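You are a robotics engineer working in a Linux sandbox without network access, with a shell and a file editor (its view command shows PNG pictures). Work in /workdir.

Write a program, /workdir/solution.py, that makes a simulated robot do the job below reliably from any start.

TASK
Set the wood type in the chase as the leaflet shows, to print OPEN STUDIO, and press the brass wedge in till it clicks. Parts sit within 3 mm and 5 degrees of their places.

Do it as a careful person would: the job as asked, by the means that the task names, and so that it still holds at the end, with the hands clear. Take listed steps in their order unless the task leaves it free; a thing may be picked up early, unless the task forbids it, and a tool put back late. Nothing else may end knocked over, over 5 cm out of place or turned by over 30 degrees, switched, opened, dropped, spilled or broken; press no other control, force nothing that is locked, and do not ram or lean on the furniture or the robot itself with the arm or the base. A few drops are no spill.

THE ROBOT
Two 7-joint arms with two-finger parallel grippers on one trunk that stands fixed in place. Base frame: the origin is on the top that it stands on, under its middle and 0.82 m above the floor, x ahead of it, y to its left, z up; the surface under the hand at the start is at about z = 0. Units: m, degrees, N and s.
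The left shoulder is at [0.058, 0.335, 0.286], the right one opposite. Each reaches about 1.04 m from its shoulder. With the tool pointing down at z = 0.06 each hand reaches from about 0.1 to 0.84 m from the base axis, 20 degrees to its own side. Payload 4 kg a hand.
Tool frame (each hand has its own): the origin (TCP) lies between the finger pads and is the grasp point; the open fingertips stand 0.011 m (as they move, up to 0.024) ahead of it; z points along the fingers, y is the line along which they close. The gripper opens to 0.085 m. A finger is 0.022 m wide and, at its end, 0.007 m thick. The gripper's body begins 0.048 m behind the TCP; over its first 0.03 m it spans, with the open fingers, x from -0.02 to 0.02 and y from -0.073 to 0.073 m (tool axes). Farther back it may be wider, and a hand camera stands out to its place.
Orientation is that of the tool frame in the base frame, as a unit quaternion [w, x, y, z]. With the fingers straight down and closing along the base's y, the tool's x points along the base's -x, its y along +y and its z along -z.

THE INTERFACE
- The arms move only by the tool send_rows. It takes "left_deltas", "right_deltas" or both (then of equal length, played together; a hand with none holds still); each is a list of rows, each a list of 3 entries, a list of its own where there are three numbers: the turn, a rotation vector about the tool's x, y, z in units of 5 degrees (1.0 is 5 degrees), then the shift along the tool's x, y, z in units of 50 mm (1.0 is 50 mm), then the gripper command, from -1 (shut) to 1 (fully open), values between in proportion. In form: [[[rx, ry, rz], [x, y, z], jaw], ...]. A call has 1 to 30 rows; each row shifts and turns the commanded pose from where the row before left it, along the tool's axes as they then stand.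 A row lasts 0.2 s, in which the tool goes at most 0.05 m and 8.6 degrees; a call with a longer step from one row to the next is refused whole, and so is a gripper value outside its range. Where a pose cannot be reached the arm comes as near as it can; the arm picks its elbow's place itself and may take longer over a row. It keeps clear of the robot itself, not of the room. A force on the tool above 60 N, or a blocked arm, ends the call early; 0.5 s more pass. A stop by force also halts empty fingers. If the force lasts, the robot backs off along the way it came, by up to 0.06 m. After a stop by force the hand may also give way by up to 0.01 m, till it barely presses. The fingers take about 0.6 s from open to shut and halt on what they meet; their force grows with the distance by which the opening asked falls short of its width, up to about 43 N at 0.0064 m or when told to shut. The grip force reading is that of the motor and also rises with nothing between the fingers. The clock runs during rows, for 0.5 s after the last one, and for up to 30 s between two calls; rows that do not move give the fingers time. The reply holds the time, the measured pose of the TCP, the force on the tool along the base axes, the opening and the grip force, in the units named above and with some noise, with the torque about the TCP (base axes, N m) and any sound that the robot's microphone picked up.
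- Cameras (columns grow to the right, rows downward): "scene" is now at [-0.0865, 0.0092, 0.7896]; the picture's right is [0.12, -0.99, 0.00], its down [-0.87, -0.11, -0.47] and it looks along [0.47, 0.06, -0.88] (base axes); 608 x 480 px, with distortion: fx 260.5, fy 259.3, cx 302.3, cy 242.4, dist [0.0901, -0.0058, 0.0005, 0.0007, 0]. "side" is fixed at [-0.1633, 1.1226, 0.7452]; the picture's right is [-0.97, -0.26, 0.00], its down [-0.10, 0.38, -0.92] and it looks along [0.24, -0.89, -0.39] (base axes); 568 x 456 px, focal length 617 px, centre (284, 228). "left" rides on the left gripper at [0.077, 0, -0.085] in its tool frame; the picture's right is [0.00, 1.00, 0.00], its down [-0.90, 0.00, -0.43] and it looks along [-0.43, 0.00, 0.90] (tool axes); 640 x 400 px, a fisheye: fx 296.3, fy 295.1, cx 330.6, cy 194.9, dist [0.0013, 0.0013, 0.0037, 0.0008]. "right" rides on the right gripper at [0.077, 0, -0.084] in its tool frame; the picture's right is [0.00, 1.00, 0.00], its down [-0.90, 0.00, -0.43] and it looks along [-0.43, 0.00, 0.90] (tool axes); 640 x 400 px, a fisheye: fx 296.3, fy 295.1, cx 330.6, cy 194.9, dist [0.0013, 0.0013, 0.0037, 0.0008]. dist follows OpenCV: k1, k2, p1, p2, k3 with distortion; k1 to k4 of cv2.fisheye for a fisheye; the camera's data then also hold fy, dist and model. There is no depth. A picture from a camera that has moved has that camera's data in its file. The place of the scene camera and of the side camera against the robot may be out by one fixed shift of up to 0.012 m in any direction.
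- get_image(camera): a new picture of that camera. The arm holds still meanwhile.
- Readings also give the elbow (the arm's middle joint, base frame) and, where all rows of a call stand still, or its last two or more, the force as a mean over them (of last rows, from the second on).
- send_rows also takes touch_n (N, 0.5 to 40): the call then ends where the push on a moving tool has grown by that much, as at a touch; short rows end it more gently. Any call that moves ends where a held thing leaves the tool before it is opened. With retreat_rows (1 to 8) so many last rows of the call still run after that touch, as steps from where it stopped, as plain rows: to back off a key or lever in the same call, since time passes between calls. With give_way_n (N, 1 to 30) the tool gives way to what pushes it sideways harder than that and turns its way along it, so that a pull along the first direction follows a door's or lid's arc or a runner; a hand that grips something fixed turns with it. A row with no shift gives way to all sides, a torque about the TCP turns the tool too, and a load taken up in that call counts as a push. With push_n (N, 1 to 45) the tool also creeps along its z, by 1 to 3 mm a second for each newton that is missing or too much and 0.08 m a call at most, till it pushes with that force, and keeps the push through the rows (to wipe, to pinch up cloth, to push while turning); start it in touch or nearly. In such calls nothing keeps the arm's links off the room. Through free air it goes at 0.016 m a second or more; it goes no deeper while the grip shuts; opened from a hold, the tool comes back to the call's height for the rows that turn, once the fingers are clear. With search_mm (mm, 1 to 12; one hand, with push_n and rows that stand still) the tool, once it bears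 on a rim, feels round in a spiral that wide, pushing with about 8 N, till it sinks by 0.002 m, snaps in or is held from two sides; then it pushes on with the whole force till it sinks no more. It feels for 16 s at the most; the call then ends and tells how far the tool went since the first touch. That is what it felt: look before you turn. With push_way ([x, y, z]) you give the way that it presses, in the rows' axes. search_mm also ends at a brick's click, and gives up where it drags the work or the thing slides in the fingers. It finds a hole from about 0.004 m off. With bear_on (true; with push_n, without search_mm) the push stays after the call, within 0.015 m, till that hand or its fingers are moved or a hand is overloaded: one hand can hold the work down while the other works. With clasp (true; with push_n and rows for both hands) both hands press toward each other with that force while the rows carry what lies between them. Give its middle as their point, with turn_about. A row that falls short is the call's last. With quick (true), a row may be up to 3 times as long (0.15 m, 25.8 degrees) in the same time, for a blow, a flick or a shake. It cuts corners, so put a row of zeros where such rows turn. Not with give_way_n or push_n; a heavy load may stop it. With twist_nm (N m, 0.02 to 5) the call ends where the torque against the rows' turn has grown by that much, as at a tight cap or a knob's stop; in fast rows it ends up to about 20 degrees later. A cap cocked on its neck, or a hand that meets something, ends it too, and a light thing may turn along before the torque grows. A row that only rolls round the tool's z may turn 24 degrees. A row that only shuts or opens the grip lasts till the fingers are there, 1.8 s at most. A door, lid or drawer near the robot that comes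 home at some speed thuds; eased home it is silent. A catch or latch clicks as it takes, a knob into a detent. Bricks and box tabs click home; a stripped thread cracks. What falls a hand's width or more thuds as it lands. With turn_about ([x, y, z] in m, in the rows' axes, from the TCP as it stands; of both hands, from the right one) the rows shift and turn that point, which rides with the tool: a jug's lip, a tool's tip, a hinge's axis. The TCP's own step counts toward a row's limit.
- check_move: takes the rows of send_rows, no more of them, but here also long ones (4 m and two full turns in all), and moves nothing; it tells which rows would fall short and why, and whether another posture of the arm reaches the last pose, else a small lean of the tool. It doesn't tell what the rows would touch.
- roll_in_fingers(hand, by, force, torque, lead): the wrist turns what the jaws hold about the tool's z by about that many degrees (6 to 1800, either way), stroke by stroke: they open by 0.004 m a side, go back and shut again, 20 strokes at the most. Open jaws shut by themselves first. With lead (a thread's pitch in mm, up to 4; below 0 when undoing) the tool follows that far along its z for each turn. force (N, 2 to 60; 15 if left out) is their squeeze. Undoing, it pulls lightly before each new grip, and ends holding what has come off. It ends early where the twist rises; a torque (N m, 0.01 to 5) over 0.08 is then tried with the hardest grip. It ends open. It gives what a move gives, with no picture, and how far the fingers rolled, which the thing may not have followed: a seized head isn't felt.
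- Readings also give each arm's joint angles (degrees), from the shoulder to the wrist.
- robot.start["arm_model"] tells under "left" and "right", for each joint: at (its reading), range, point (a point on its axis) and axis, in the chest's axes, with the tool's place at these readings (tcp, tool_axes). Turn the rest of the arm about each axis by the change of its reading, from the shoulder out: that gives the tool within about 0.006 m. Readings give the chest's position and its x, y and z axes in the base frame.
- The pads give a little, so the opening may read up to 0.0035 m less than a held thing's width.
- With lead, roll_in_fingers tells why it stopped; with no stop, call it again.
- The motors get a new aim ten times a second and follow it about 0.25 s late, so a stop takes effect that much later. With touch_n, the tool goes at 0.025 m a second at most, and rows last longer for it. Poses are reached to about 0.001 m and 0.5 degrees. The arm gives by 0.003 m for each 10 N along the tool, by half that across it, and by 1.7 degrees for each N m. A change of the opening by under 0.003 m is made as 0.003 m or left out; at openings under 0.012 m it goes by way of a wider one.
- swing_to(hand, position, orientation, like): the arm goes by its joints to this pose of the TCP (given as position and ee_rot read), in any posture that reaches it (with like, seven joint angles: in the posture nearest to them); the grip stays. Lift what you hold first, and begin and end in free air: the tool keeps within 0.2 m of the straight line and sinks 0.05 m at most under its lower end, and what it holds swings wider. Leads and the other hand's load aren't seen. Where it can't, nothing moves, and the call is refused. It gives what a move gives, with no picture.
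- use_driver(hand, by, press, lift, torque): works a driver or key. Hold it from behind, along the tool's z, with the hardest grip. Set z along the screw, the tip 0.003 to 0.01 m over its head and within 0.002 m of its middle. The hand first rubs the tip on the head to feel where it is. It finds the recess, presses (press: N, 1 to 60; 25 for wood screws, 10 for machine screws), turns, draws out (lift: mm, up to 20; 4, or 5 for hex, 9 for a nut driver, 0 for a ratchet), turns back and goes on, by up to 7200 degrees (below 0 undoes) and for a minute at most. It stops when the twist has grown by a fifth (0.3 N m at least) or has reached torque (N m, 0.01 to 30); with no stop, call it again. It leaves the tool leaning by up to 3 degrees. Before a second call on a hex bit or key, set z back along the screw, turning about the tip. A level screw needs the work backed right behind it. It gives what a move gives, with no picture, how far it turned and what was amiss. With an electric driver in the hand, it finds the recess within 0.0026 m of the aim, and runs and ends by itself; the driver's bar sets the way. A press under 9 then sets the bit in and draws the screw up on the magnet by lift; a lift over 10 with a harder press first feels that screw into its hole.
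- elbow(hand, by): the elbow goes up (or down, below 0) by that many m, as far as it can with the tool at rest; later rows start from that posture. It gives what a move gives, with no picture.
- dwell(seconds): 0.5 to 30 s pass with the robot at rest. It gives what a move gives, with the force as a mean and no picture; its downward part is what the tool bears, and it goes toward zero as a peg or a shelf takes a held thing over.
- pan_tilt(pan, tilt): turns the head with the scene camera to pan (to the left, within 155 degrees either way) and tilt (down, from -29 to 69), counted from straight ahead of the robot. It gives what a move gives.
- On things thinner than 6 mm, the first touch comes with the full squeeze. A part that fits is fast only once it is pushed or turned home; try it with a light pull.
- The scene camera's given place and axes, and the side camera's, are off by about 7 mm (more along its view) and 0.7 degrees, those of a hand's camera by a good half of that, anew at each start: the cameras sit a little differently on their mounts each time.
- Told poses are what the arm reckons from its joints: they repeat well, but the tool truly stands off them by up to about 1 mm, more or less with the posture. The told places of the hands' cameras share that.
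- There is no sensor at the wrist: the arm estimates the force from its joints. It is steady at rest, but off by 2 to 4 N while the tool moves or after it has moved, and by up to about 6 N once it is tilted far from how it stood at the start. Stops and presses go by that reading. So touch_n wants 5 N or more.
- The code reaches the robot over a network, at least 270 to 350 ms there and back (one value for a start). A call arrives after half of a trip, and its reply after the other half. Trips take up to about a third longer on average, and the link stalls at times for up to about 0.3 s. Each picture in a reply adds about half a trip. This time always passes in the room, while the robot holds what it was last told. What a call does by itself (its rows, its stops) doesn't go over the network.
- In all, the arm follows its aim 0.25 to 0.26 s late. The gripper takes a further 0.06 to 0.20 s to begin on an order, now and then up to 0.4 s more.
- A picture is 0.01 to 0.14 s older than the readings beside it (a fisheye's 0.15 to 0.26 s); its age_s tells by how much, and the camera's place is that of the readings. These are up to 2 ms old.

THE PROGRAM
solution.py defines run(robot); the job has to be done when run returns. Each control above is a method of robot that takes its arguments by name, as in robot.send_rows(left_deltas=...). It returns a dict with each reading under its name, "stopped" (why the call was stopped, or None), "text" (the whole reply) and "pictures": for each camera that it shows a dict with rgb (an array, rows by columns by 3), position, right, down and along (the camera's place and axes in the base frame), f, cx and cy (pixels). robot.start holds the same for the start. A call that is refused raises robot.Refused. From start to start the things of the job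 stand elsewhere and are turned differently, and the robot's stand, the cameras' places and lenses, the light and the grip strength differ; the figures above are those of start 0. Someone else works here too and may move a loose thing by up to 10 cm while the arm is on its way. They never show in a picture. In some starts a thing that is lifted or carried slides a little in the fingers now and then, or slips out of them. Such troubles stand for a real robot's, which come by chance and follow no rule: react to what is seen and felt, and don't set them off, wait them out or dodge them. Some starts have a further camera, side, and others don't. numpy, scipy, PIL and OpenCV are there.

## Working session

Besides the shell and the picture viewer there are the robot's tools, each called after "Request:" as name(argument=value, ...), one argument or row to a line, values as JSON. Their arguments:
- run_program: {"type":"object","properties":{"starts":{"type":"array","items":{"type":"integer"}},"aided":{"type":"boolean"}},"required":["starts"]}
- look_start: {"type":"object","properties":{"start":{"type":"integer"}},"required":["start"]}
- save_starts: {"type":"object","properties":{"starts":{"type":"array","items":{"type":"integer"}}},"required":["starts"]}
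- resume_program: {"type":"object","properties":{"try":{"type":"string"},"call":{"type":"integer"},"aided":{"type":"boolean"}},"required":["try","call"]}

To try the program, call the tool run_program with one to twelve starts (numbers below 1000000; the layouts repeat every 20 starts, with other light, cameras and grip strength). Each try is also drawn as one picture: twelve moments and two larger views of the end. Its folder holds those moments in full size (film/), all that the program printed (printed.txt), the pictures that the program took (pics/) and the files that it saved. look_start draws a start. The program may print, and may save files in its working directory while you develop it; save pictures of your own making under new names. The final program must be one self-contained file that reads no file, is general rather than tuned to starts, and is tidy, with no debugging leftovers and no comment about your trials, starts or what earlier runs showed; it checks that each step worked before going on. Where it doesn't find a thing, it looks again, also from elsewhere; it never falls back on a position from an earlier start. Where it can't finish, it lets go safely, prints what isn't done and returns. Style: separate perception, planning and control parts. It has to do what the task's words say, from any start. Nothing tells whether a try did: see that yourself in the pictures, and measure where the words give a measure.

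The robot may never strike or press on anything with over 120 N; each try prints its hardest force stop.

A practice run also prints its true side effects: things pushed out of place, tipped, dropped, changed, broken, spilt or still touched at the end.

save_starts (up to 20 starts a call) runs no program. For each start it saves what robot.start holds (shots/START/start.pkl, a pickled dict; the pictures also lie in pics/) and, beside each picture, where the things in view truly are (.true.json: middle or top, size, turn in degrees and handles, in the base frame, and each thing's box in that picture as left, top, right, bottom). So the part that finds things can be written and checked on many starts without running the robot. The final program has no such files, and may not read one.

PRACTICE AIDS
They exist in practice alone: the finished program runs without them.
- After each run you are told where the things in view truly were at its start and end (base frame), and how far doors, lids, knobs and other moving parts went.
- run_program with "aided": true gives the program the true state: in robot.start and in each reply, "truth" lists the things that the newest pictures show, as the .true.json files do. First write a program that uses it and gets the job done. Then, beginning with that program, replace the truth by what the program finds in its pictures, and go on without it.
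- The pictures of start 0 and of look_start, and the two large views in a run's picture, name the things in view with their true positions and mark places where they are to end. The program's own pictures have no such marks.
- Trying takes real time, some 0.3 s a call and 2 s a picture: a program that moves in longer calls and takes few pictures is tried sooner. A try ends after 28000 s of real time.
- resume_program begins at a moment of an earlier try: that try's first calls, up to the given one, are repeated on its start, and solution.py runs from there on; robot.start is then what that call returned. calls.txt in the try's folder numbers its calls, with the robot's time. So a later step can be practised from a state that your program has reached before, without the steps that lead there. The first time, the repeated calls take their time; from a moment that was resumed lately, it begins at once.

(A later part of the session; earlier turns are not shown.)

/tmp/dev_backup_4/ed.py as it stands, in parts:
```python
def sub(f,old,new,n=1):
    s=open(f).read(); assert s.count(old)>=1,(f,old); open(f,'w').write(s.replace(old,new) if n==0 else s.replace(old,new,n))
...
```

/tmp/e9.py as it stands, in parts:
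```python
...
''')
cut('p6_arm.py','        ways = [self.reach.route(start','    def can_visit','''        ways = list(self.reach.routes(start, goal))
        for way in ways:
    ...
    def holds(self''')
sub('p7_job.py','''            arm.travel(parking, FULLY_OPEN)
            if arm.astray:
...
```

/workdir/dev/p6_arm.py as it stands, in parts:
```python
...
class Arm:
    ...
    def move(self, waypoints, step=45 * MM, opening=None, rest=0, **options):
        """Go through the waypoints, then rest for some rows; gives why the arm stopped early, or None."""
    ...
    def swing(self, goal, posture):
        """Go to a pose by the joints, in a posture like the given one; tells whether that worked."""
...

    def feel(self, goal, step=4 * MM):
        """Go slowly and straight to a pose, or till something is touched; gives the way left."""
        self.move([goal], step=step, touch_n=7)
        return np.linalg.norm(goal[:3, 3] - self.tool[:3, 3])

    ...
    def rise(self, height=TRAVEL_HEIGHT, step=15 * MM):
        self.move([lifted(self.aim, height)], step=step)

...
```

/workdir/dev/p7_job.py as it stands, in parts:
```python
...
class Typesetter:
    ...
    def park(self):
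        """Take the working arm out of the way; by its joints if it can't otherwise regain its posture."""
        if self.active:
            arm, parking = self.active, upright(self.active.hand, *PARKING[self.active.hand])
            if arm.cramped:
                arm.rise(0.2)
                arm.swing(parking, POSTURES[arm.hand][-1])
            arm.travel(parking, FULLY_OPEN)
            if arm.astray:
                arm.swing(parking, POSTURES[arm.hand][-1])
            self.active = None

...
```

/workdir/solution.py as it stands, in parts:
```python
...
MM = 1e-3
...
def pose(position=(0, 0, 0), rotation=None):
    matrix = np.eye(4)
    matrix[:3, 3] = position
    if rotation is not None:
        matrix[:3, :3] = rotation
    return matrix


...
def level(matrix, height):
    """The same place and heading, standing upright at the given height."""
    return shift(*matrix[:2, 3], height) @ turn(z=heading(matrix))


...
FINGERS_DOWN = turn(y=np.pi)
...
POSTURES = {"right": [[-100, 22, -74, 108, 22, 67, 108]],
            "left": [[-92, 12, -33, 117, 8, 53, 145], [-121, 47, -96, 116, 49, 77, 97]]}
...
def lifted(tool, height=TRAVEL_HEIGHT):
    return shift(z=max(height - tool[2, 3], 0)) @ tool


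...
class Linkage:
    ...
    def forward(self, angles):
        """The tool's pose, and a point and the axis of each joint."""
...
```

```bash
cd /workdir/dev; cat p3_world.py p4_fallen.py; cat brief.sh build.sh debug.py
```

```text
# ======================================================================================
# Perception: what stands where
# ======================================================================================

def family(shape):
    """The shapes that a given one has to be told apart from."""
    return LETTERS if shape.key == INK else [shape]


def overlap(first, second):
    """Whether two convex outlines overlap."""
    for corners in (first, second):
        axes = (np.roll(corners, -1, axis=0) - corners) @ [[0, 1], [-1, 0]]
        a, b = first @ axes.T, second @ axes.T
        if ((a.max(axis=0) < b.min(axis=0)) | (b.max(axis=0) < a.min(axis=0))).any():
            return False
    return True


class World:
    """The chase and the loose parts, as they were last seen."""

    def __init__(self):
        self.chase = None
        self.board = None
        self.parts = []

    def bodies(self, without=()):
        return [body for body in [self.chase, *self.parts] if body and body not in without]

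    def in_chase(self, body_pose):
        """A pose in the frame of the chase's bed."""
        return inverse(self.chase.pose @ shift(z=BED)) @ body_pose

    def on_bed(self, bed_pose):
        return self.chase.pose @ shift(z=BED) @ bed_pose

    def holds(self, point):
        return (np.abs(self.in_chase(shift(*point))[:2, 3]) < INSIDE / 2).all()

    def on_board(self, point):
        return (np.abs(transform(inverse(self.board), point)[..., :2]) < BOARD_SIZE / 2 - 3 * MM).all(axis=-1)

    def floor(self, point):
        """The height at which a part stands at a place."""
        return self.chase.pose[2, 3] + BED if self.holds(point) else BOARD_TOP

    def has_room(self, body):
        """Whether a body could stand where it seems to: on the board, and not in a wall of the chase."""
        corners = Body(body.shape, self.in_chase(body.pose)).outline()
        if self.holds(body.middle):
            return (np.abs(corners) < INSIDE / 2 + 3 * MM).all()
        return self.on_board(body.middle) and not overlap(corners, rectangle(*INSIDE + 24 * MM))

    def near(self, place, radius):
        return [part for part in self.parts if np.linalg.norm(part.middle[:2] - place[:2]) < radius]

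    def count(self, shape):
        return sum(part.shape is shape for part in self.parts)

    def contents(self):
        return [part for part in self.parts if self.holds(part.middle)]

    def move_chase(self, new_pose):
        """Put the chase, and what stands in it, at a new pose."""
        if self.chase is not None:
            for part in self.contents():
                part.pose = new_pose @ inverse(self.chase.pose) @ part.pose
            self.chase.pose = new_pose
        else:
            self.chase = Body(CHASE, new_pose)

    def track_chase(self, view, hidden_by=()):
        """Refit the chase to a near view; tells whether it is about where it was."""
        start = Body(CHASE, level(self.chase.pose, BOARD_TOP))
        fitted, support = fit_body([view], start, [*self.contents(), *hidden_by], freedom(4, 4, 1, 0.2, 0.2, 3))
        DEBUG("chase", fitted, support, view)
        if support > 0.45:
            self.move_chase(fitted.pose)
        return support > 0.45

    def refit(self, view, parts):
        """Follow small shifts of parts; gives those that the picture bears out.

        Spacing wood is lower than the type, so when it is hemmed in it shows by its colour alone.
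        """
        seen = []
        for part in parts:
            if view.shows(part):
                start = Body(part.shape, level(part.pose, self.floor(part.middle)))
                fitted, support = fit_body([view], start, self.bodies(without=[part]),
                                           freedom(3, 3, 0.7, 0.3, 0.3, 4))
                DEBUG("refit", fitted, support, view, self.in_chase(fitted.pose))
                if support > 0.5:
                    part.pose = fitted.pose
                if support > 0.5 or (part.shape.key == BROWN and is_red(view, part)):
                    seen.append(part)
        return seen

    def doubtful(self, views, parts):
        """Follow shifts of parts; gives those that most views fail to bear out and that aren't found nearby."""
        seen, doubtful = [self.refit(view, parts) for view in views], []
        for part in parts:
            against = [view for view, found in zip(views, seen) if part not in found and view.shows(part)]
            if (len(against) > sum(part in found for found in seen)
                    and part not in self.scan(against[0], family(part.shape), part.middle, 20 * MM)):
                doubtful.append(part)
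        return doubtful

    def find_chase(self, view, centre, radius):
        """Search a picture for the chase; tells whether it was found."""
        hits = search(view, [CHASE], centre, radius, BOARD_TOP, 0.4)
        for _, hit in [hit for hit in hits if red_mark_shows(view, hit[1])][:1]:
            self.move_chase(hit.pose)
            return True
        return False

    def scan(self, view, shapes, centre, radius, guesses=()):
        """Search a picture round a place for upright parts of one kind, and take them into the model.

        Known parts are expected where they were.  None is ousted that the picture doesn't show,
        nor spacing wood or brass by a letter, for which their edges can pass.
        """
        hits = search(view, shapes, centre, radius, self.floor(centre), 0.5)
        for _, hit in hits:
            sight = hit.middle - view.eye
            hit.pose = shift(*sight / sight[2] * (self.floor(hit.middle) - hit.pose[2, 3])) @ hit.pose
        known = [part for part in self.near(centre, radius + 35 * MM) if part.shape in shapes and not part.fallen]
        guesses = [*guesses, *(Body(part.shape, level(part.pose, part.pose[2, 3])) for part in known)]
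        found, kept = [], [part for part in self.parts if (shapes[0].key == INK and part.shape.key != INK)
                           or not view.shows(part)]
        for body in self.verified(view, guesses, [hit for hit in hits if self.on_board(hit[1].middle)]):
            if not any(overlap(body.outline(-3 * MM), other.outline()) for other in found + kept):
                found.append(body)
        return [self.register(body) for body in found]

    def verified(self, view, guesses, hits):
        """The guesses and hits that the picture bears out, fitted, the most convincing first."""
        tried, rated = [], []
        for score, hit in [(None, guess) for guess in guesses] + hits:
            rivals = [(best, other) for best, other in tried if np.linalg.norm(other.middle - hit.middle) < 9 * MM]
            if score and (len(tried) >= 70 or any(
                    score < best - 0.15 or (other.shape is hit.shape and other.pose[:3, 0] @ hit.pose[:3, 0] > 0.9)
                    for best, other in rivals)):
                continue
            if score:
                tried.append((score, hit))
            others = [body for body in self.bodies()
                      if body is self.chase or not overlap(hit.outline(-4 * MM), body.outline())]
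            fitted, support = fit_body([view], hit, others, freedom(4, 4, 1.5, 0.5, 0.5, 6))
            rating = conviction(view, fitted, support, score) if self.has_room(fitted) else 0.0
            DEBUG("hit", fitted, support, view, score, rating)
            if rating > 0:
                rated.append((rating, fitted))
        return [body for _, body in sorted(rated, key=lambda pair: -pair[0])]

    def register(self, body):
        """Take a fresh sighting into the model, in place of what it shows to be out of date."""
        if body.shape.symmetric and self.in_chase(body.pose)[0, 0] < 0:
            body.pose = body.pose @ turn(z=np.pi)
        covered = [part for part in self.parts if overlap(body.outline(-4 * MM), part.outline())]
        same = [part for part in covered if part.shape is body.shape][:1]
        self.parts = [part for part in self.parts if part not in covered or part in same]
        if same:
            same[0].pose, same[0].fallen = body.pose, False
            return same[0]
        self.parts.append(body)
        return body

    def forget(self, part):
        self.parts = [other for other in self.parts if other is not part]


def conviction(view, body, support, score):
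    """How sure a fitted body is to be real, or 0; score is that of its search, None if it was expected.

    Brass mirrors its surroundings, so fewer of its edges show.  Gloss can wash a letter out,
    so an expected one is given the benefit of the doubt.  A narrow block explains less, and
    any edge or corner passes for an I or an L, so one that isn't expected has to be clear.
    """
    needed = 0.35 if body.shape is WEDGE and (score is None or score > 0.8) else 0.5
    if support < needed or not view.shows(body) or is_red(view, body) != (body.shape.key == BROWN):
        return 0.0
    benefit = 0.0 if score else 0.08
    if body.shape.key != INK:
        return support + benefit
    similar = likeness(view, body)
    rating = similar + 0.5 * support + benefit
    if similar < (0.6 if score else 0.3) or (score and body.shape.name in "IL" and rating < 1.28):
        return 0.0
    if score and body.shape.name == "I" and not stroke_ends(view, body):
        return 0.0
    return rating * (body.shape.size[0] / (30 * MM)) ** 0.2


def stroke_ends(view, body):
    """Whether a supposed I is a dark bar all along and no more, unlike an edge, a gap or a shadow."""
    points = np.array([[(x, y, 0) for x in (-5, 0, 5)] for y in (-27, -12, 0, 12, 27)]) * MM
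    shade = key_contrast(view, body.shape, transform(body.pose, points + [0, 0, body.shape.height - 1.5 * MM]))
    darker = shade[:, 1] - np.maximum(shade[:, 0], shade[:, 2])
    return darker[1:4].min() > 0.08 and darker[[0, 4]].max() < 0.5 * darker[1:4].mean()


def is_red(view, body):
    """Whether the top of a part is clearly redder than what lies round it, as the spacing wood is."""
    width, depth, height = body.shape.size
    patches = grid(width - 6 * MM, depth - 6 * MM, 2 * MM), grid(width + 0.1, depth + 0.1, 5 * MM)
    top, around = (np.median(np.log(view.colours(view.project(transform(body.pose, patch + [0, 0, height]))) + 4)
                             @ HUES[BROWN]) for patch in patches)
    return top - around > 0.25


def red_mark_shows(view, chase):
    """Whether the far wall of a supposed chase is redder than the near one."""
    strip = grid(36 * MM, 4 * MM, 2 * MM) + [0, 67 * MM, WALL_TOP]
    far, near = (np.log(view.colours(view.project(transform(chase.pose, strip * [1, side, 1]))) + 4)
                 @ contrast_weights(IRON, RED) for side in (1, -1))
    return far.mean() - near.mean() > 0.2


def fit_held(view, shape, grasp):
    """Where a held part sits now; gives the tool's pose in the part's frame.

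    The grasp as it was made is the better guess unless the picture clearly shows a slide;
    all the more so for brass, whose edges are vague.
    """
    closing = np.abs(grasp[:3, 1]) > 0.7
    pads = shift(z=fingertip(shape.size[1]) - 10 * MM)
    gripped = view.tool @ inverse(grasp)
    fits = []
    for pitch, x, z in itertools.product((0, -12, 12, -25, 25), (0, -7, 7), (0, 6)):
        slide = pads @ shift(x * MM, 0, z * MM) @ turn(y=pitch * DEG) @ inverse(pads)
        spread = np.r_[np.where(closing, 0.7 * MM, 4 * MM), np.where(closing, 6 if fits else 1.5, 0.7) * DEG]
        fits.append(fit_body([view], Body(shape, view.tool @ slide @ inverse(grasp)), [], spread, reach=16))
        DEBUG("held", *fits[-1], view, step_between(gripped, fits[-1][0].pose), len(fits) - 1)
        if fits[0][1] > 0.45:
            break
    fitted, support = max(fits, key=lambda fit: fit[1])
    if support < (0.45 if len(fits) == 1 else 0.8):
        return grasp
    change = step_between(gripped, fitted.pose)
    doubt, share = (5 * MM, 0.2) if shape is WEDGE else (2.5 * MM, 0.5)
    small = np.linalg.norm(change[:3]) < doubt and np.linalg.norm(change[3:]) < 3 * DEG
    return inverse(gripped @ nudge(change * share if small else change)) @ view.tool


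# ======================================================================================
# Perception: a part that has fallen and may lie any way up
# ======================================================================================

BOX_EDGES = np.array([(a, b) for a, b in itertools.combinations(range(8), 2)
                      if np.abs(CORNERS[a] - CORNERS[b]).sum() == 1])
HALF_TURNS = [np.eye(4), turn(z=np.pi), turn(x=np.pi), turn(y=np.pi)]


class EdgeMap:
    """The edges in a picture that no known thing explains, laid onto a level plane, by direction."""
    CELL, SIDE, DIRECTIONS = 0.7 * MM, 0.36, 12

    def __init__(self, view, centre, known):
        self.eye = view.eye
        points = grid(self.SIDE, self.SIDE, self.CELL) + [centre[0], centre[1], BOARD_TOP + 15 * MM]
        self.corner = points[0, 0]
        picture = cv2.GaussianBlur(np.log(view.colours(view.project(points)) + 4), (0, 0), 1)
        down, right = np.gradient(picture, axis=(0, 1))
        change = np.stack([np.linalg.norm(down * np.cos(angle) - right * np.sin(angle), axis=2)
                           for angle in np.arange(self.DIRECTIONS) * np.pi / self.DIRECTIONS])
        change = np.maximum(change - 1.5 * np.roll(change, self.DIRECTIONS // 2, axis=0), 0)
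        self.strength = (change / (change + 0.04) * (1 - self.explained(view, known, change.shape))).astype(np.float32)
        self.strength[:, ~view.sees(points.reshape(-1, 3)).reshape(points.shape[:2])] = 0.2
        self.spread = self.strength

    def cells(self, points):
        """Where on the plane points are seen, as column and row."""
        sight = points - self.eye
        on_plane = self.eye[:2] + sight[..., :2] * (self.corner[2] - self.eye[2]) / sight[..., 2:]
        return ((on_plane - self.corner[:2]) / self.CELL).astype(np.float32)

    def index(self, cells, along):
        """The entries for edges that run through the cells in the given directions."""
        direction = np.rint(np.arctan2(along[..., 1], along[..., 0]) / np.pi * self.DIRECTIONS).astype(int)
        column, row = np.moveaxis(np.clip(cells + 0.5, 0, self.SIDE / self.CELL - 1).astype(int), -1, 0)
        return direction % self.DIRECTIONS, row, column

    def explained(self, view, known, size):
        marks = np.zeros(size, np.float32)
        for body in known:
            points = transform(body.pose, body.shape.points)
            shows = cast(view.eye, unit(points - view.eye), known)[0] > np.linalg.norm(points - view.eye, axis=1) - MM
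            points, tangents = points[shows], body.shape.tangents[shows] @ body.pose[:3, :3].T
            marks[self.index(self.cells(points), self.cells(points + tangents * MM) - self.cells(points))] = 0.8
        return maximum_filter(marks, 5, mode="wrap")

    def soften(self, tolerance):
        """Let edges count that are off by about the tolerance."""
        cells = tolerance / self.CELL
        self.spread = gaussian_filter(maximum_filter(self.strength, (1, 1 + 2 * int(cells), 1 + 2 * int(cells))),
                                      (0, 0.7 * cells, 0.7 * cells))

    def agreement(self, size, centres, axes):
        """The mean strength along the visible edges of many boxes of one size."""
        corners = self.cells(centres[:, None] + (CORNERS * size) @ axes.transpose(0, 2, 1))
        start, along = corners[:, BOX_EDGES[:, 0]], corners[:, BOX_EDGES[:, 1]] - corners[:, BOX_EDGES[:, 0]]
        eye = ((self.eye - centres)[:, None] @ axes) / size
        weight = (eye * CORNERS[BOX_EDGES].sum(axis=1) > 0.5).any(axis=2) * np.linalg.norm(along, axis=2)
        shares = np.linspace(0.1, 0.9, 4 if size.max() < 0.05 else 9, dtype=np.float32)[:, None, None, None]
        strength = self.spread[self.index(start + shares * along, along)].mean(axis=0)
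        return (strength * weight).sum(axis=1) / weight.sum(axis=1)


def resting_boxes(world, shape, centre, radius, count, random):
    """Random poses of a shape's box with one axis level, let down onto what is there, some onto the relief.

    Gives their middles, their axes, and which of them lie flat.
    """
    size, flat = shape.size, random.random(count) < 0.4
    roll = np.where(flat, random.integers(2, size=count) / 2, random.random(count)) * np.pi
    axes = Rotation.from_euler("xz", np.c_[roll, random.random(count) * np.pi]).as_matrix()
    order = (np.arange(3) + random.integers(3, size=(count, 1))) % 3
    axes = np.take_along_axis(axes, order[:, None], axis=2).astype(np.float32)
    places = random.uniform(-radius, radius, (count, 2))

    side = 2 * radius + np.linalg.norm(size) + 4 * MM
    ground = grid(side, side, MM) + [centre[0], centre[1], 0]
    above = np.array([centre[0], centre[1], 20.0])
    rays = unit(ground.reshape(-1, 3) - above)
    heights = above[2] + cast(above, rays, world.bodies())[0] * rays[:, 2]
    heights = np.maximum(heights, BOARD_TOP * world.on_board(ground.reshape(-1, 3))).reshape(ground.shape[:2])
    heights = minimum_filter(heights, 7)
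    lowest = np.full(count, -np.inf)
    for point in itertools.product(np.linspace(-0.5, 0.5, 5), repeat=3):
        if np.abs(point).max() == 0.5:
            offset = axes @ (point * size).astype(np.float32)
            column, row = np.rint((places + offset[:, :2]) / MM).astype(int).T + len(heights) // 2
            lowest = np.maximum(lowest, heights[row, column] - offset[:, 2])
    face_down = axes[:, 2, 2] ** 2 * random.random(count) > 0.6
    return np.c_[places + centre[:2], lowest + np.where(flat, face_down * (shape.height - size[2]), MM)], axes, flat


def find_box(world, views, shape, centre, radius):
    """The pose of a shape's box that lies anyhow round a place, or None.

    Many resting boxes are tried against the edges in all views; the best are shaken till they fit.
    Those that lie flat stay flat, and are favoured.
    """
    size, random = shape.size, np.random.default_rng(0)
    maps = [EdgeMap(view, centre, world.bodies()) for view in views]
    turning_radii = np.sqrt(size @ size - size ** 2) / 2

    def agreement(centres, axes):
        batches = [slice(first, first + 5000) for first in range(0, len(centres), 5000)]
        return np.concatenate([np.mean([edges.agreement(size, centres[batch], axes[batch]) for edges in maps], axis=0)
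                               for batch in batches])

    centres, axes, flat = resting_boxes(world, shape, centre, radius, int(5e4 + 4e7 * radius ** 2), random)
    for kept, tolerance, shakes in ((4000, 2.2 * MM, 14), (600, 1.4 * MM, 40), (60, 0.6 * MM, 150)):
        for edges in maps:
            edges.soften(tolerance)
        scores = agreement(centres, axes)
        best = np.concatenate([np.flatnonzero(group)[np.argsort(-scores[group])[:kept // 2]] for group in (flat, ~flat)])
        centres, axes, flat, scores = centres[best], axes[best], flat[best], scores[best]
        free = np.where(flat[:, None], np.c_[np.tile([1, 1, 0], (len(best), 1)), np.abs(axes[:, 2]).round()], 1)
        for _ in range(shakes):
            steps = random.normal(size=free.shape) * free * tolerance * random.random((len(best), 1))
            moved, turned = centres + steps[:, :3], axes @ Rotation.from_rotvec(steps[:, 3:] / turning_radii).as_matrix()
            trial, lowest = agreement(moved, turned), moved[:, 2] - np.abs(turned[:, 2]) @ size / 2
            better = (trial > scores) & (lowest > BOARD_TOP * world.on_board(moved) - 2.5 * MM)
            centres[better], axes[better], scores[better] = moved[better], turned[better], trial[better]
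    best = np.argmax(scores + 0.06 * flat)
    DEBUG("box", len(views), np.round(centres[best] * 1e3, 1), np.round(scores[flat].max(), 2), np.round(scores[~flat].max(), 2))
    return pose(centres[best], Rotation.from_matrix(axes[best]).as_matrix()) if scores.max() > 0.48 else None


def find_fallen(world, views, shape, centre, radius):
    """A part of a shape that the model lacks, however it lies; None if the views show none.

    Upright letters that turn up on the way are taken into the model.
    """
    for _ in range(4):
        box = find_box(world, views, shape, centre, radius)
        if box is None:
            return None
        ways_up = [Body(shape, box @ flip @ shift(z=-shape.size[2] / 2), fallen=True) for flip in HALF_TURNS]
        ways_up.sort(key=lambda body: tilt(body.pose))
        standing = recognise(world, views, ways_up[0])
        if standing is None:
            DEBUG("relief", [(round(tilt(b.pose) / DEG), round(sum(relief_shows(v, b, world.bodies()) for v in views))) for b in ways_up])
            return max(ways_up, key=lambda body: sum(relief_shows(view, body, world.bodies()) for view in views))
        if standing.shape is shape:
            return standing
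    return None


def recognise(world, views, body):
    """The upright part that stands where a body seems to lie flat on the floor, or None."""
    floor = world.floor(body.middle)
    if tilt(body.pose) < 15 * DEG and abs(body.pose[2, 3] - floor) < 4 * MM:
        for view in views:
            guess = Body(body.shape, level(body.pose, floor))
            for part in world.scan(view, family(body.shape), body.middle, 8 * MM, [guess]):
                if part in world.near(body.middle, 12 * MM):
                    return part
    return None


def relief_shows(view, body, others):
    """Above 0 as far as a picture shows the body's relief where it would be, below as far as it doesn't."""
    points = (grid(0.07, 0.07, MM) + body.middle).reshape(-1, 3)
    rays = unit(points - view.eye)
    depth, material = cast(view.eye, rays, [body])
    free = (depth <= cast(view.eye, rays, [*others, *view.screens])[0]) & view.covers(view.project(points))
    height = transform(inverse(body.pose), view.eye + rays * np.minimum(depth, 1)[:, None])[:, 2] - body.shape.size[2]
    relief = free & np.isfinite(depth) & (height > 0.1 * MM)
    ground = free & (material == body.shape.ground)
    face = ground & (np.abs(height) < 0.1 * MM) & np.isfinite(depth)
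    if not (relief.any() and ground.any()):
        return 0.0
    contrast = key_contrast(view, body.shape, points[None])[0]
    contrast -= np.median(contrast[face if face.sum() > 15 else ground])
    return np.clip(contrast[relief] - 0.3, -0.3, 0.3).sum()


#!/bin/bash
# only the unusual lines of a run
for d in "$@"; do echo "=== $d leant:$(grep -c leant $d/debug.txt) $(grep -o "heard': '[a-z ]*" $d/debug.txt | cut -c10- | tr '\n' ' ')"; grep '^##\|^held.* #[1-9]' $d/debug.txt | grep -v ' is set$' | cut -c1-170 | sed 's/ to a place within better reach//' | tr '\n' '|'; echo; done
#!/bin/bash
cd /workdir/dev
if [ "$1" = final ]; then cat p[0-9]_*.py | grep -v '^ *DEBUG(' > ../solution.py; else cat p[0-9]_*.py debug.py > ../solution.py; fi
python3 -c "import sys; sys.dont_write_bytecode=True; sys.path.insert(0,'/workdir'); import solution"


def DEBUG(kind, *a):
    f = lambda T: f"[{T[0,3]*1e3:.1f} {T[1,3]*1e3:.1f} {T[2,3]*1e3:.1f}] yaw {heading(T)/DEG:.2f} tilt {tilt(T)/DEG:.1f}"
    g = lambda v: str(np.round(np.array(v) * [1e3, 1e3, 1e3, 57.3, 57.3, 57.3], 1).tolist())
    if kind == "move":
        arm, goal, opt = a
        r = arm.reading
        extra = {k: v for k, v in r.items() if not k.startswith(("left", "right", "chest", "head", "text", "clock", "pictures", "stopped", "truth"))}
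        e = (arm.tool[:3, 3] - goal[:3, 3]) * 1e3
        s = f"{r['clock']} {arm.hand[0]} {np.round(arm.tool[:3,3]*1e3,1).tolist()} e{np.round(e,1).tolist()} F{r[arm.hand+'_wrist_force']} w{arm.opening*1e3:.1f} {opt or ''} {str(r['stopped'] or '')[:110]} {extra or ''} J{[round(j) for j in r[arm.hand+'_joint angles']]} E{[round(j,2) for j in r[arm.hand+'_elbow']]}"
    elif kind == "check":
        s = f"{a[0]} {a[1][:200]}"
    elif kind == "chase":
        s = f"{f(a[0].pose)} s{a[1]:.2f}"
    elif kind == "hit":
        if a[1] < 0.3: return
        s = f"{a[0].shape.name} {f(a[0].pose)} s{a[1]:.2f} ncc{a[3] or 0:.2f} r{a[4]:.2f}"
    elif kind == "held":
        if a[4] and a[1] < 0.5: return
        s = f"{a[0].shape.name} {g(a[3])} s{a[1]:.2f} #{a[4]}"
    elif kind == "refit":
        s = f"{a[0].shape.name} {f(a[3])} s{a[1]:.2f}"
    elif kind == "mount":
        s = f"{a[0]} {g(step_between(np.eye(4), a[1]))} {f(a[2].pose)} s{a[3]:.2f}"
    elif kind == "inspect":
        s = f"{a[0].shape.name} {f(a[1])}"
    else:
        s = " ".join(str(x) for x in a)
    with open("debug.txt", "a") as out:
        out.write(f"{kind} {s}\n")


import builtins
def print(*a):
    builtins.print(*a)
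    DEBUG("##", *a)
```

```bash
cd /workdir; ls; ls runs 2>/dev/null | tail -5; d=$(ls -d */027* 2>/dev/null | head -1); echo $d; find . -maxdepth 3 -name debug.txt | tail -3
```

```text
dev
pics
runs
shots
solution.py
start0
summ.py
023_start33
024_start33
025_start33
026_start33
027_start33
runs/027_start33
./runs/019_start101/debug.txt
./runs/026_start33/debug.txt
./runs/017_start112/debug.txt
```

```bash
cd /workdir/runs/027_start33; ls; head -30 debug.txt | cut -c1-260; echo; sed -n 735,760p calls.txt | cut -c1-220
```

```text
calls.txt
debug.txt
film
film.png
pics
printed.txt
solution.py
move 1348.4 r [291.2, -133.0, 127.2] e[-1.9, -1.3, -72.8] F[2.5, 0.8, 2.8] w85.3    J[24, 74, -80, 101, 55, 118, 175] E[0.43, -0.18, 0.41]
move 1349.9 r [291.1, -133.0, 126.9] e[-2.0, -1.3, -73.1] F[2.4, 0.8, 2.8] w85.3    J[24, 74, -80, 101, 55, 118, 175] E[0.43, -0.18, 0.41]
move 1356.4 r [299.7, -550.0, 249.7] e[-0.3, 0.0, -0.3] F[1.6, -0.1, 1.2] w85.3 swing   J[-101, 19, -74, 110, 20, 66, 109] E[0.02, -0.46, 0.69]
move 1357.9 r [300.0, -549.9, 249.6] e[0.0, 0.1, -0.4] F[0.9, -0.4, 2.0] w85.3    J[-101, 19, -74, 110, 20, 66, 109] E[0.02, -0.46, 0.69]
move 1359.4 r [300.4, -549.6, 249.6] e[0.4, 0.4, -0.4] F[1.0, 0.8, 2.4] w85.3    J[-100, 19, -73, 110, 20, 66, 109] E[0.03, -0.46, 0.69]
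move 1360.6 r [300.3, -549.5, 249.7] e[0.3, 0.5, -0.3] F[1.0, 0.8, 2.4] w85.3 swing   J[-100, 19, -73, 110, 20, 66, 109] E[0.03, -0.46, 0.69]
move 1364.3 l [199.5, 619.9, 199.6] e[-0.5, -0.1, -0.4] F[0.3, -2.3, 1.9] w84.7    J[-116, 62, -108, 116, 57, 92, 85] E[-0.11, 0.65, 0.49]
move 1368.8 l [200.2, 619.8, 200.1] e[0.2, -0.2, 0.1] F[-0.9, -2.4, 1.7] w84.7 swing   J[-91, 12, -31, 116, 8, 53, 146] E[0.05, 0.42, 0.7]
move 1372.7 l [200.1, 619.6, 200.0] e[0.1, -0.4, 0.0] F[-1.7, -1.6, 1.1] w84.7 swing   J[-120, 47, -96, 116, 48, 76, 98] E[-0.1, 0.58, 0.58]
check left every row is in reach
move 1376.3 l [200.3, 619.7, 199.6] e[0.2, 0.1, -0.4] F[-0.6, -2.0, 1.1] w84.7 elbow -0.083   J[-117, 60, -106, 116, 56, 90, 86] E[-0.11, 0.64, 0.51]
move 1378.3 l [231.1, 461.0, 191.5] e[-0.2, 0.1, -0.2] F[-1.1, -0.9, 0.0] w84.7    J[-105, 45, -111, 132, 44, 74, 61] E[-0.03, 0.61, 0.59]
move 1380.0 l [231.1, 461.1, 191.2] e[-0.2, 0.2, -0.5] F[-0.3, -0.6, 1.4] w84.7 elbow -0.065   J[-96, 58, -119, 132, 48, 87, 47] E[0.01, 0.68, 0.51]
move 1381.6 l [249.6, 366.1, 186.2] e[-0.4, 0.4, -0.5] F[-2.2, -1.1, 1.0] w84.7    J[-80, 45, -115, 136, 43, 73, 32] E[0.1, 0.62, 0.59]
move 1383.3 l [250.1, 365.9, 186.4] e[0.1, 0.2, -0.3] F[0.2, -1.2, 2.0] w84.7 elbow -0.059   J[-73, 55, -120, 136, 46, 83, 20] E[0.15, 0.66, 0.53]
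move 1385.5 l [268.6, 271.7, 181.3] e[-0.1, 1.2, -0.4] F[0.6, 0.0, 0.6] w84.7    J[-52, 45, -109, 134, 45, 71, 8] E[0.23, 0.57, 0.59]
move 1387.3 l [268.8, 271.6, 181.3] e[0.1, 1.1, -0.4] F[-1.2, -2.2, 0.2] w84.7 elbow -0.073   J[-44, 57, -116, 134, 49, 84, -5] E[0.3, 0.58, 0.52]
move 1389.9 l [311.2, 49.8, 169.6] e[-1.2, 1.4, -0.4] F[-1.2, -1.8, 1.5] w84.7    J[-1, 55, -90, 110, 56, 79, -16] E[0.4, 0.35, 0.54]
check left every row is in reach
move 1392.9 l [311.1, 49.5, 169.5] e[-0.7, 0.4, -0.3] F[1.0, -1.7, 0.9] w84.7 elbow -0.066   J[1, 64, -100, 110, 63, 90, -23] E[0.44, 0.34, 0.47]
move 1395.6 l [286.2, 34.1, 129.5] e[-0.2, 0.7, -0.5] F[-0.9, -1.0, 2.0] w84.7    J[5, 57, -86, 114, 60, 74, -83] E[0.41, 0.31, 0.52]
check left every row is in reach
move 1400.0 l [325.4, 34.3, 129.1] e[0.0, 0.8, -0.8] F[-1.5, -2.4, 0.4] w84.7    J[3, 72, -98, 109, 70, 91, 6] E[0.46, 0.32, 0.43]
move 1401.7 l [325.1, 34.0, 129.5] e[-0.3, 0.5, -0.4] F[-1.0, -0.8, 2.1] w84.7 elbow 0.071   J[2, 62, -88, 109, 64, 80, 11] E[0.43, 0.33, 0.49]
move 1403.6 l [337.9, 34.4, 129.2] e[-0.5, 1.0, -0.8] F[-1.3, -1.7, 2.1] w84.7    J[2, 66, -92, 108, 67, 85, 41] E[0.44, 0.33, 0.46]
mount left [1.9, -2.1, 9.6, 0.2, 0.2, 0.1] [305.3 27.2 26.0] yaw -89.75 tilt 0.0 s0.81
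check left every row is in reach
move 1408.5 l [305.4, 266.4, 219.6] e[1.2, -0.8, -0.4] F[-1.9, -1.0, 1.8] w84.7    J[-47, 51, -113, 124, 46, 85, 8] E[0.27, 0.58, 0.55]
hit L [376.3 247.8 26.0] yaw -89.81 tilt 0.0 s1.00 ncc0.90 r1.46
hit R [303.7 377.9 26.1] yaw -89.80 tilt 0.0 s1.00 ncc0.81 r1.46

735 1334.2 s send_rows
736 1335.9 s send_rows
737 1338.2 s send_rows
738 1339.8 s send_rows
739 1341.0 s send_rows
740 1342.1 s send_rows
741 1343.2 s send_rows
742 1344.3 s send_rows
743 1345.8 s send_rows
744 1346.2 s get_image
745 1346.8 s get_image
746 1348.4 s send_rows
747 1349.9 s send_rows
748 1356.4 s swing_to
749 1357.9 s send_rows
750 1359.4 s send_rows
751 1360.6 s swing_to
752 1364.3 s send_rows
753 1368.8 s swing_to
754 1372.7 s swing_to
755 1373.1 s get_image
756 1374.3 s check_move
757 1376.3 s elbow
758 1378.3 s send_rows
759 1380.0 s elbow
760 1381.6 s send_rows
```

```bash
cd /workdir/dev; cat e9.py; python3 - <<'E'
from ed import *
sub('p7_job.py','''            if arm.cramped:
                arm.rise(0.2)
                arm.swing(parking, POSTURES[arm.hand][-1])
''','''            if arm.cramped and arm.unwind():
                arm.swing(parking, POSTURES[arm.hand][-1])
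''')
sub('p6_arm.py','''    def feel(self, goal, step=4 * MM):''','''    def unwind(self):
        """Roll the wrist halfway back, point the fingers down and rise; tells whether that worked."""
        rolled = pose(self.aim[:3, 3], self.linkage.forward(self.angles * [1, 1, 1, 1, 1, 1, 0.5])[0][:3, :3])
        down = level(rolled @ FINGERS_DOWN, rolled[2, 3]) @ FINGERS_DOWN
        return self.move([rolled, down, lifted(down, 0.22)], step=20 * MM) is None

    def feel(self, goal, step=4 * MM):''')
E
cat p[0-9]_*.py debug.py e9.py > ../solution.py; grep -n "resum\|743" ../runs/027_start33/printed.txt | head; ls ../runs | tail -8
```

```text
# ---- development harness: resume with the right arm at work, and look into the chase first
_init, _begin = Typesetter.__init__, Typesetter.begin
def init(self, robot):
    _init(self, robot); self.active = self.arms["right"]
def begin(self):
    _begin(self); self.survey(self.world.chase.pose[:3, 3], 0.2)
Typesetter.__init__, Typesetter.begin = init, begin
021_start39
021_start40
022_start33
023_start33
024_start33
025_start33
026_start33
027_start33
```

```bash
cd /workdir/runs; for r in 024 025 026; do echo $r $(wc -l < ${r}_start33/calls.txt) $(sed -n 743p ${r}_start33/calls.txt); done
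```

```text
024 674
025 674
026 832 743 1342.7 s send_rows
```

Request:
resume_program(
  try="026_start33",
  call=743,
  aided=false,
)

```text
start 33: the program ran to its end; ended at 1516 s after 92 calls; force stops 0; side effects: none; picture: runs/028_start33/film.png
truly, at the start (base frame, m): type chase middle [0.306, 0.026, 0.034], turned -90.0 degrees; letter o block middle [0.304, 0.246, 0.038], turned -90.0 degrees; letter p block middle [0.375, 0.377, 0.038], turned -90.0 degrees; letter e block middle [0.233, 0.181, 0.038], turned -90.0 degrees; letter n block middle [0.304, 0.311, 0.038], turned -90.0 degrees; letter s block middle [0.231, 0.376, 0.038], turned -90.0 degrees; letter t block middle [0.377, 0.182, 0.038], turned -90.0 degrees; letter u block middle [0.376, 0.312, 0.038], turned -90.0 degrees; letter d block middle [0.232, 0.311, 0.038], turned -90.0 degrees; letter i block middle [0.305, 0.181, 0.038], turned -90.0 degrees; letter o block middle [0.232, 0.246, 0.038], turned -90.0 degrees; end spacer middle [0.377, -0.148, 0.036], turned -90.0 degrees; spacing strip middle [0.302, -0.234, 0.036], turned -90.0 degrees; locking wedge middle [0.237, -0.234, 0.037], turned -90.0 degrees; filbert brush middle [0.648, 0.303, 0.144], turned 126.0 degrees; round brush middle [0.638, 0.265, 0.114], turned -162.0 degrees
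truly, at the end (base frame, m): type chase middle [0.306, 0.026, 0.034], turned -90.0 degrees; letter o block middle [0.345, -0.041, 0.042], turned -90.0 degrees; letter p block middle [0.345, -0.011, 0.042], turned -90.0 degrees; letter e block middle [0.345, 0.019, 0.042], turned -90.0 degrees; letter n block middle [0.344, 0.049, 0.042], turned -90.0 degrees; letter s block middle [0.283, -0.042, 0.042], turned -89.0 degrees; letter t block middle [0.283, -0.012, 0.042], turned -89.0 degrees; letter u block middle [0.282, 0.018, 0.042], turned -89.0 degrees; letter d block middle [0.282, 0.051, 0.042], turned -89.0 degrees; letter i block middle [0.325, -0.114, 0.038], turned -24.0 degrees; letter o block middle [0.232, 0.244, 0.038], turned -89.0 degrees; end spacer middle [0.344, 0.086, 0.04], turned -90.0 degrees; spacing strip middle [0.316, 0.026, 0.04], turned -90.0 degrees; locking wedge middle [0.237, -0.234, 0.037], turned -90.0 degrees; paint tube middle [0.238, 0.542, 0.011], turned 91.0 degrees; paint tube middle [0.286, 0.542, 0.011], turned 91.0 degrees
not done, because the chase can't be measured with the hand's camera; still to be set: O, P, E, N, spacer, strip, S, T, U, D, I, O, wedge
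```

```bash
cd /workdir/runs; head -8 028_start33/debug.txt | cut -c1-200; grep -n "mount\|^chase" 028_start33/debug.txt | cut -c1-200; tail -20 028_start33/debug.txt | cut -c1-200; echo; cat 026_start33/printed.txt | cut -c1-200 | head -20
```

```text
move 1352.6 r [292.8, -132.0, 219.6] e[-0.3, -0.3, -0.4] F[-0.6, 3.0, -0.3] w85.3    J[-22, 34, -91, 117, 37, 68, 121] E[0.27, -0.43, 0.64]
move 1357.2 r [299.6, -550.5, 249.6] e[-0.4, -0.5, -0.4] F[0.3, 3.0, 1.7] w85.3 swing   J[-101, 20, -74, 110, 21, 66, 108] E[0.02, -0.47, 0.68]
move 1358.7 r [299.6, -549.0, 250.7] e[-0.4, 1.0, 0.7] F[-0.1, 0.7, 1.6] w85.3    J[-101, 20, -75, 110, 21, 66, 109] E[0.02, -0.46, 0.68]
move 1360.2 r [300.2, -550.0, 249.9] e[0.2, 0.0, -0.1] F[1.5, 0.3, 2.2] w85.3    J[-101, 20, -74, 109, 21, 66, 109] E[0.02, -0.46, 0.68]
move 1361.3 r [300.1, -549.9, 250.0] e[0.1, 0.1, 0.0] F[1.5, 0.3, 2.3] w85.3 swing   J[-101, 20, -74, 110, 21, 66, 109] E[0.02, -0.46, 0.68]
move 1365.0 l [199.5, 620.4, 199.6] e[-0.5, 0.4, -0.4] F[-1.4, -1.2, 0.6] w84.7    J[-116, 62, -108, 116, 57, 92, 85] E[-0.11, 0.65, 0.49]
move 1369.5 l [200.3, 619.8, 199.7] e[0.3, -0.2, -0.3] F[-1.7, -1.2, -0.1] w84.7 swing   J[-91, 12, -32, 117, 8, 53, 145] E[0.05, 0.42, 0.7]
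move 1373.5 l [199.9, 620.1, 200.6] e[-0.1, 0.1, 0.6] F[-1.2, -1.0, 1.5] w84.7 swing   J[-121, 47, -96, 116, 48, 76, 98] E[-0.1, 0.58, 0.58]
25:mount left [2.0, -1.8, 9.7, 0.3, 0.2, 0.1] [305.4 27.0 26.0] yaw -89.74 tilt 0.0 s0.82
move 1471.2 r [337.1, 3.3, 130.2] e[-1.3, -0.1, 0.2] F[1.0, 1.9, 1.8] w85.3    J[11, 47, -66, 102, 48, 64, 56] E[0.36, -0.28, 0.57]
check right every row is in reach
move 1476.6 r [285.9, 3.6, 130.8] e[-0.5, 0.2, 0.8] F[-1.4, 0.7, 2.8] w85.3    J[31, 31, -35, 109, 23, 48, -48] E[0.25, -0.23, 0.65]
move 1479.3 r [289.1, -136.1, 160.2] e[-0.5, -1.2, -0.1] F[1.8, 0.6, 1.4] w85.3    J[2, 17, -47, 124, 18, 45, -14] E[0.18, -0.33, 0.69]
move 1481.2 r [289.1, -135.6, 160.1] e[-0.5, -0.7, -0.2] F[1.0, 0.6, 1.2] w85.3 elbow -0.020   J[-10, 25, -66, 124, 30, 50, -29] E[0.23, -0.37, 0.67]
move 1483.5 r [295.7, -377.4, 213.0] e[0.0, -0.4, 0.4] F[1.2, -0.1, 1.0] w85.3    J[-83, 38, -106, 126, 38, 71, 29] E[0.08, -0.58, 0.62]
move 1485.9 r [296.0, -377.3, 212.6] e[0.3, -0.3, -0.0] F[0.5, -0.7, 2.1] w85.3 elbow 0.071   J[-94, 16, -96, 126, 19, 57, 59] E[0.04, -0.44, 0.69]
move 1488.1 r [299.8, -550.5, 250.0] e[-0.2, -0.5, 0.0] F[0.0, 1.2, 1.2] w85.3    J[-103, 36, -93, 109, 37, 76, 89] E[-0.01, -0.56, 0.63]
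check right every row is in reach
move 1494.0 r [312.0, -11.2, 168.5] e[-0.4, 0.4, -1.5] F[0.4, -0.2, 1.9] w85.3    J[15, 34, -56, 105, 33, 59, 7] E[0.28, -0.28, 0.64]
check right every row is in reach
move 1498.0 r [338.7, 3.9, 129.3] e[0.3, 0.5, -0.7] F[0.9, 0.6, 1.0] w85.3    J[11, 48, -66, 102, 49, 64, 56] E[0.36, -0.28, 0.57]
check right every row is in reach
move 1503.4 r [286.6, 3.4, 129.6] e[0.2, -0.0, -0.4] F[1.4, 0.6, 1.8] w85.3    J[30, 31, -36, 109, 24, 48, -49] E[0.25, -0.23, 0.65]
move 1506.1 r [289.9, -134.8, 159.6] e[0.0, 0.1, -0.3] F[-0.2, 0.6, 2.9] w85.3    J[1, 18, -47, 124, 18, 45, -15] E[0.18, -0.34, 0.69]
move 1507.9 r [289.9, -134.9, 159.5] e[0.0, 0.0, -0.4] F[0.5, 0.7, -0.2] w85.3 elbow -0.019   J[-8, 24, -63, 123, 28, 49, -26] E[0.22, -0.36, 0.67]
move 1511.3 r [297.3, -410.7, 219.2] e[0.7, 0.9, -0.7] F[-0.2, 0.0, 1.9] w85.3    J[-88, 38, -105, 124, 39, 72, 40] E[0.05, -0.59, 0.62]
move 1513.7 r [296.6, -410.6, 219.9] e[-0.0, 1.0, -0.0] F[-0.4, -1.6, 2.8] w85.3 elbow 0.072   J[-100, 17, -94, 124, 20, 59, 69] E[0.03, -0.44, 0.69]
move 1515.5 r [300.6, -549.5, 249.8] e[0.6, 0.5, -0.2] F[0.8, 0.8, 0.0] w85.3    J[-103, 32, -89, 110, 34, 73, 93] E[-0.0, -0.54, 0.65]
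## not done, because the chase can't be measured with the hand's camera; still to be set: O, P, E, N, spacer, strip, S, T, U, D, I, O, wedge

another try: O met something on its way into the chase
O is set
P is set
E is set
N is set
spacer is set
strip is set
S is set
T is set
U is set
D is set
I lies tilted by 90 degrees
moving I to a better place
I lies tilted by 90 degrees
moving I to a better place
another try: the right arm stopped on its way: stopped in row 4 (right hand): the held thing left the tool; the commanded pose is now the measured one
I has slipped out of the fingers
I lies tilted by 90 degrees
moving I to a better place
another try: the right arm stopped on its way: it fell short
```

```bash
cd /workdir/runs; grep -n "" 026_start33/debug.txt | grep -v "^[0-9]*:hit\|refit" | awk -F' ' '{ if ($1 ~ /move/) { if ($2+0 > 1240 && $2+0 < 1350) print } else if ($1 ~ /##|plan|box/) print }' | cut -c1-230 | head -70
```

```text
74:## another try: O met something on its way into the chase
125:## O is set
126:## P is set
127:## E is set
128:## N is set
186:## spacer is set
187:## strip is set
188:## S is set
189:## T is set
190:## U is set
191:## D is set
446:box 3 [271.3  90.6  36.6] 0.69 0.7
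487:box 4 [271.4  90.1  36.6] 0.65 0.69
489:## I lies tilted by 90 degrees
490:plan right 0.12664847989262917 [0. 0.] [-0.  0.] 90 [ 306. -129.   33.]
492:## moving I to a better place
546:box 4 [ 307.1 -118.5   33. ] 0.72 0.74
548:## I lies tilted by 90 degrees
549:plan right 19.020922247339023 [-38.   0.] [52.  0.] 0 [305. 157.  26.]
551:plan right 19.020922247339023 [-38.   0.] [52.  0.] 0 [ 306. -118.   26.]
553:## moving I to a better place
554:move 1250.4 r [307.2, -103.7, 127.3] e[0.2, 0.0, 0.3] F[2.8, 0.3, 2.3] w63.9    J[37, 47, -37, 96, 36, 87, 1] E[0.31, -0.15, 0.57]
555:move 1251.9 r [307.5, -103.9, 100.5] e[0.5, -0.2, -0.6] F[2.9, 1.8, 3.5] w54.1    J[37, 50, -36, 97, 38, 84, -1] E[0.32, -0.14, 0.56]
556:move 1254.8 r [307.4, -104.0, 53.7] e[0.4, -0.3, 0.6] F[2.0, 2.3, 3.5] w54.1 {'touch_n': 7}   J[39, 55, -34, 98, 40, 79, -3] E[0.33, -0.12, 0.53]
557:move 1256.3 r [307.4, -104.1, 53.6] e[0.4, -0.4, 0.5] F[2.8, 1.8, 3.6] w40.1    J[39, 54, -34, 98, 40, 78, -4] E[0.33, -0.12, 0.53]
558:move 1258.2 r [307.6, -104.5, 127.6] e[0.6, -0.8, 0.6] F[1.9, 2.1, 1.1] w40.1    J[37, 47, -37, 97, 37, 86, 1] E[0.31, -0.15, 0.58]
559:move 1259.9 r [306.8, -103.7, 127.6] e[0.4, -2.9, 0.6] F[0.6, 1.9, 3.7] w0.0  stopped in row 4 (right hand): the held thing left the tool; the commanded pose is now the measured one  J[33, 50, -42, 95, 38, 91, 21] E[0.33, -0.1
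560:## another try: the right arm stopped on its way: stopped in row 4 (right hand): the held thing left the tool; the commanded pose is now the measured one
561:move 1261.0 r [306.8, -103.8, 127.7] e[0.0, -0.1, 0.1] F[0.7, 1.5, 3.6] w0.0    J[33, 50, -42, 95, 38, 90, 21] E[0.33, -0.16, 0.56]
562:## I has slipped out of the fingers
564:move 1264.0 r [293.1, -97.7, 210.5] e[-0.1, -0.2, 0.5] F[0.5, 0.8, 1.0] w84.7    J[-12, 31, -81, 114, 34, 65, 71] E[0.27, -0.38, 0.65]
566:move 1268.2 r [307.1, -88.4, 230.9] e[0.3, 0.4, 0.9] F[2.4, 1.3, 0.5] w84.7    J[-3, 20, -61, 109, 20, 63, 24] E[0.2, -0.35, 0.68]
568:move 1272.2 r [319.8, -98.0, 209.9] e[-0.6, -0.5, -0.1] F[0.3, 1.1, 2.5] w84.7    J[7, 17, -43, 111, 14, 57, -31] E[0.18, -0.32, 0.69]
593:box 3 [ 308.1 -120.2   33. ] 0.73 0.78
596:move 1287.2 r [309.1, -36.6, 149.9] e[0.5, 0.8, -0.1] F[-0.7, -0.5, 3.3] w84.7    J[24, 26, -35, 111, 20, 49, -59] E[0.23, -0.26, 0.67]
598:move 1290.4 r [319.0, -109.2, 149.5] e[0.7, -1.1, -0.5] F[-0.2, 0.6, 2.1] w84.7    J[5, 24, -47, 118, 24, 47, -20] E[0.23, -0.32, 0.67]
600:move 1295.1 r [296.8, -108.2, 150.3] e[-0.3, -0.1, 0.3] F[1.8, 0.2, 1.8] w84.7    J[-8, 35, -73, 120, 42, 56, 46] E[0.29, -0.37, 0.63]
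602:move 1298.3 r [306.5, -36.4, 149.8] e[-0.3, 1.0, -0.2] F[0.8, -0.4, 1.9] w84.7    J[4, 45, -75, 110, 49, 65, 71] E[0.35, -0.32, 0.59]
634:box 4 [ 308.  -120.6   33. ] 0.71 0.72
636:## I lies tilted by 90 degrees
637:plan right 20.216647442856562 [-38.   0.] [52.  0.] 0 [305. 157.  26.]
639:plan right 20.216647442856562 [-38.   0.] [52.  0.] 0 [ 306. -118.   26.]
641:## moving I to a better place
642:move 1310.2 r [303.9, -106.3, 126.9] e[0.3, 0.1, -0.1] F[3.3, 3.4, 2.1] w63.9    J[39, 45, -41, 104, 44, 84, 5] E[0.3, -0.15, 0.58]
643:move 1311.7 r [303.5, -107.0, 101.0] e[-0.1, -0.6, -0.1] F[2.5, 1.0, 3.2] w54.1    J[39, 48, -41, 105, 46, 82, 2] E[0.31, -0.14, 0.57]
644:move 1314.5 r [303.3, -107.2, 53.2] e[-0.3, -0.8, 0.1] F[3.2, 0.6, 3.2] w54.1 {'touch_n': 7}   J[41, 54, -38, 106, 50, 77, -2] E[0.32, -0.11, 0.54]
645:move 1316.1 r [303.2, -107.1, 53.1] e[-0.4, -0.7, -0.0] F[3.2, 0.7, 3.1] w40.1    J[41, 54, -38, 106, 50, 77, -2] E[0.32, -0.11, 0.54]
646:move 1318.0 r [303.7, -107.1, 126.6] e[0.1, -0.7, -0.4] F[1.7, 1.2, 2.7] w40.1    J[38, 46, -42, 104, 45, 84, 4] E[0.3, -0.15, 0.58]
647:move 1321.2 r [305.1, -103.0, 126.4] e[0.4, -0.9, -0.6] F[1.5, 0.6, 2.5] w40.1    J[26, 60, -62, 94, 48, 102, 82] E[0.39, -0.18, 0.5]
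648:move 1323.3 r [305.1, -102.3, 126.5] e[0.4, -0.2, -0.5] F[3.0, 1.2, 2.3] w40.1 elbow 0.069   J[36, 50, -39, 94, 37, 90, 96] E[0.32, -0.15, 0.56]
649:move 1326.7 r [305.7, -98.3, 126.3] e[-0.0, -0.5, -0.7] F[3.6, -0.4, 2.5] w40.1    J[34, 66, -56, 86, 47, 112, 166] E[0.38, -0.12, 0.46]
650:move 1328.1 r [306.0, -97.9, 98.9] e[0.3, -0.1, 0.1] F[2.7, 1.3, 3.2] w40.1    J[35, 68, -55, 87, 49, 109, 165] E[0.39, -0.12, 0.45]
651:move 1330.9 r [306.2, -98.2, 51.4] e[0.5, -0.4, 1.1] F[3.7, 1.3, 5.5] w40.1 {'touch_n': 7}   J[36, 73, -52, 86, 52, 106, 164] E[0.39, -0.1, 0.41]
652:move 1332.4 r [306.2, -97.8, 50.1] e[0.5, 0.0, -0.2] F[3.0, 1.3, 3.2] w53.7    J[36, 73, -52, 86, 52, 106, 164] E[0.39, -0.1, 0.41]
653:move 1334.6 r [306.1, -98.3, 94.4] e[0.4, -0.5, 0.1] F[2.9, 1.7, 2.0] w54.1    J[35, 69, -54, 87, 49, 109, 166] E[0.38, -0.11, 0.44]
655:move 1336.5 r [305.9, -135.5, 116.7] e[0.6, -0.0, -0.4] F[2.3, 1.5, 2.3] w84.7    J[31, 65, -59, 98, 52, 108, 174] E[0.39, -0.14, 0.47]
656:move 1337.7 r [305.0, -155.2, 123.0] e[-0.0, -0.9, -0.1] F[4.2, 0.8, 2.9] w84.7    J[28, 65, -64, 104, 54, 109, 175] E[0.4, -0.16, 0.47]
657:move 1338.8 r [304.6, -173.9, 128.4] e[-0.2, -0.7, -0.8] F[3.8, 1.5, 1.6] w84.7    J[25, 68, -72, 110, 57, 114, 175] E[0.42, -0.18, 0.45]
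658:move 1340.0 r [303.8, -193.2, 134.8] e[-0.7, -1.2, -0.4] F[3.0, 1.8, 3.7] w84.7    J[22, 71, -79, 116, 58, 118, 176] E[0.43, -0.19, 0.43]
659:move 1341.2 r [303.7, -193.0, 134.6] e[-0.6, 17.9, -6.6] F[2.9, 1.8, 3.8] w84.7    J[22, 71, -79, 116, 58, 118, 176] E[0.43, -0.19, 0.43]
660:move 1342.7 r [303.7, -193.0, 134.7] e[-0.6, 17.9, -6.5] F[3.0, 1.7, 3.8] w84.7    J[22, 71, -79, 116, 58, 118, 176] E[0.43, -0.19, 0.43]
661:## another try: the right arm stopped on its way: it fell short
662:move 1343.8 r [303.7, -193.0, 134.7] e[0.0, 0.0, 0.0] F[2.9, 1.8, 3.8] w84.7    J[22, 71, -79, 116, 58, 118, 176] E[0.43, -0.19, 0.43]
664:move 1345.2 r [303.7, -193.0, 134.7] e[0.0, 0.0, 0.0] F[3.0, 1.8, 3.8] w84.7    J[22, 71, -79, 116, 58, 118, 176] E[0.43, -0.19, 0.43]
665:move 1346.3 r [302.1, -195.6, 135.3] e[-1.4, 17.2, -5.8] F[3.8, 3.0, 3.9] w84.7    J[22, 71, -79, 117, 58, 117, 175] E[0.43, -0.19, 0.43]
666:move 1347.8 r [302.1, -195.6, 135.0] e[-1.4, 17.2, -6.1] F[3.7, 3.0, 3.9] w84.7    J[22, 71, -79, 117, 58, 117, 175] E[0.43, -0.19, 0.43]
667:## another try: the right arm stopped on its way: it fell short
668:move 1348.9 r [302.1, -195.6, 135.0] e[0.0, 0.0, 0.0] F[3.6, 3.0, 3.8] w84.7    J[22, 71, -79, 117, 58, 117, 175] E[0.43, -0.19, 0.43]
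673:## another try: the right arm stopped on its way: it fell short
679:## another try: the right arm stopped on its way: it fell short
```

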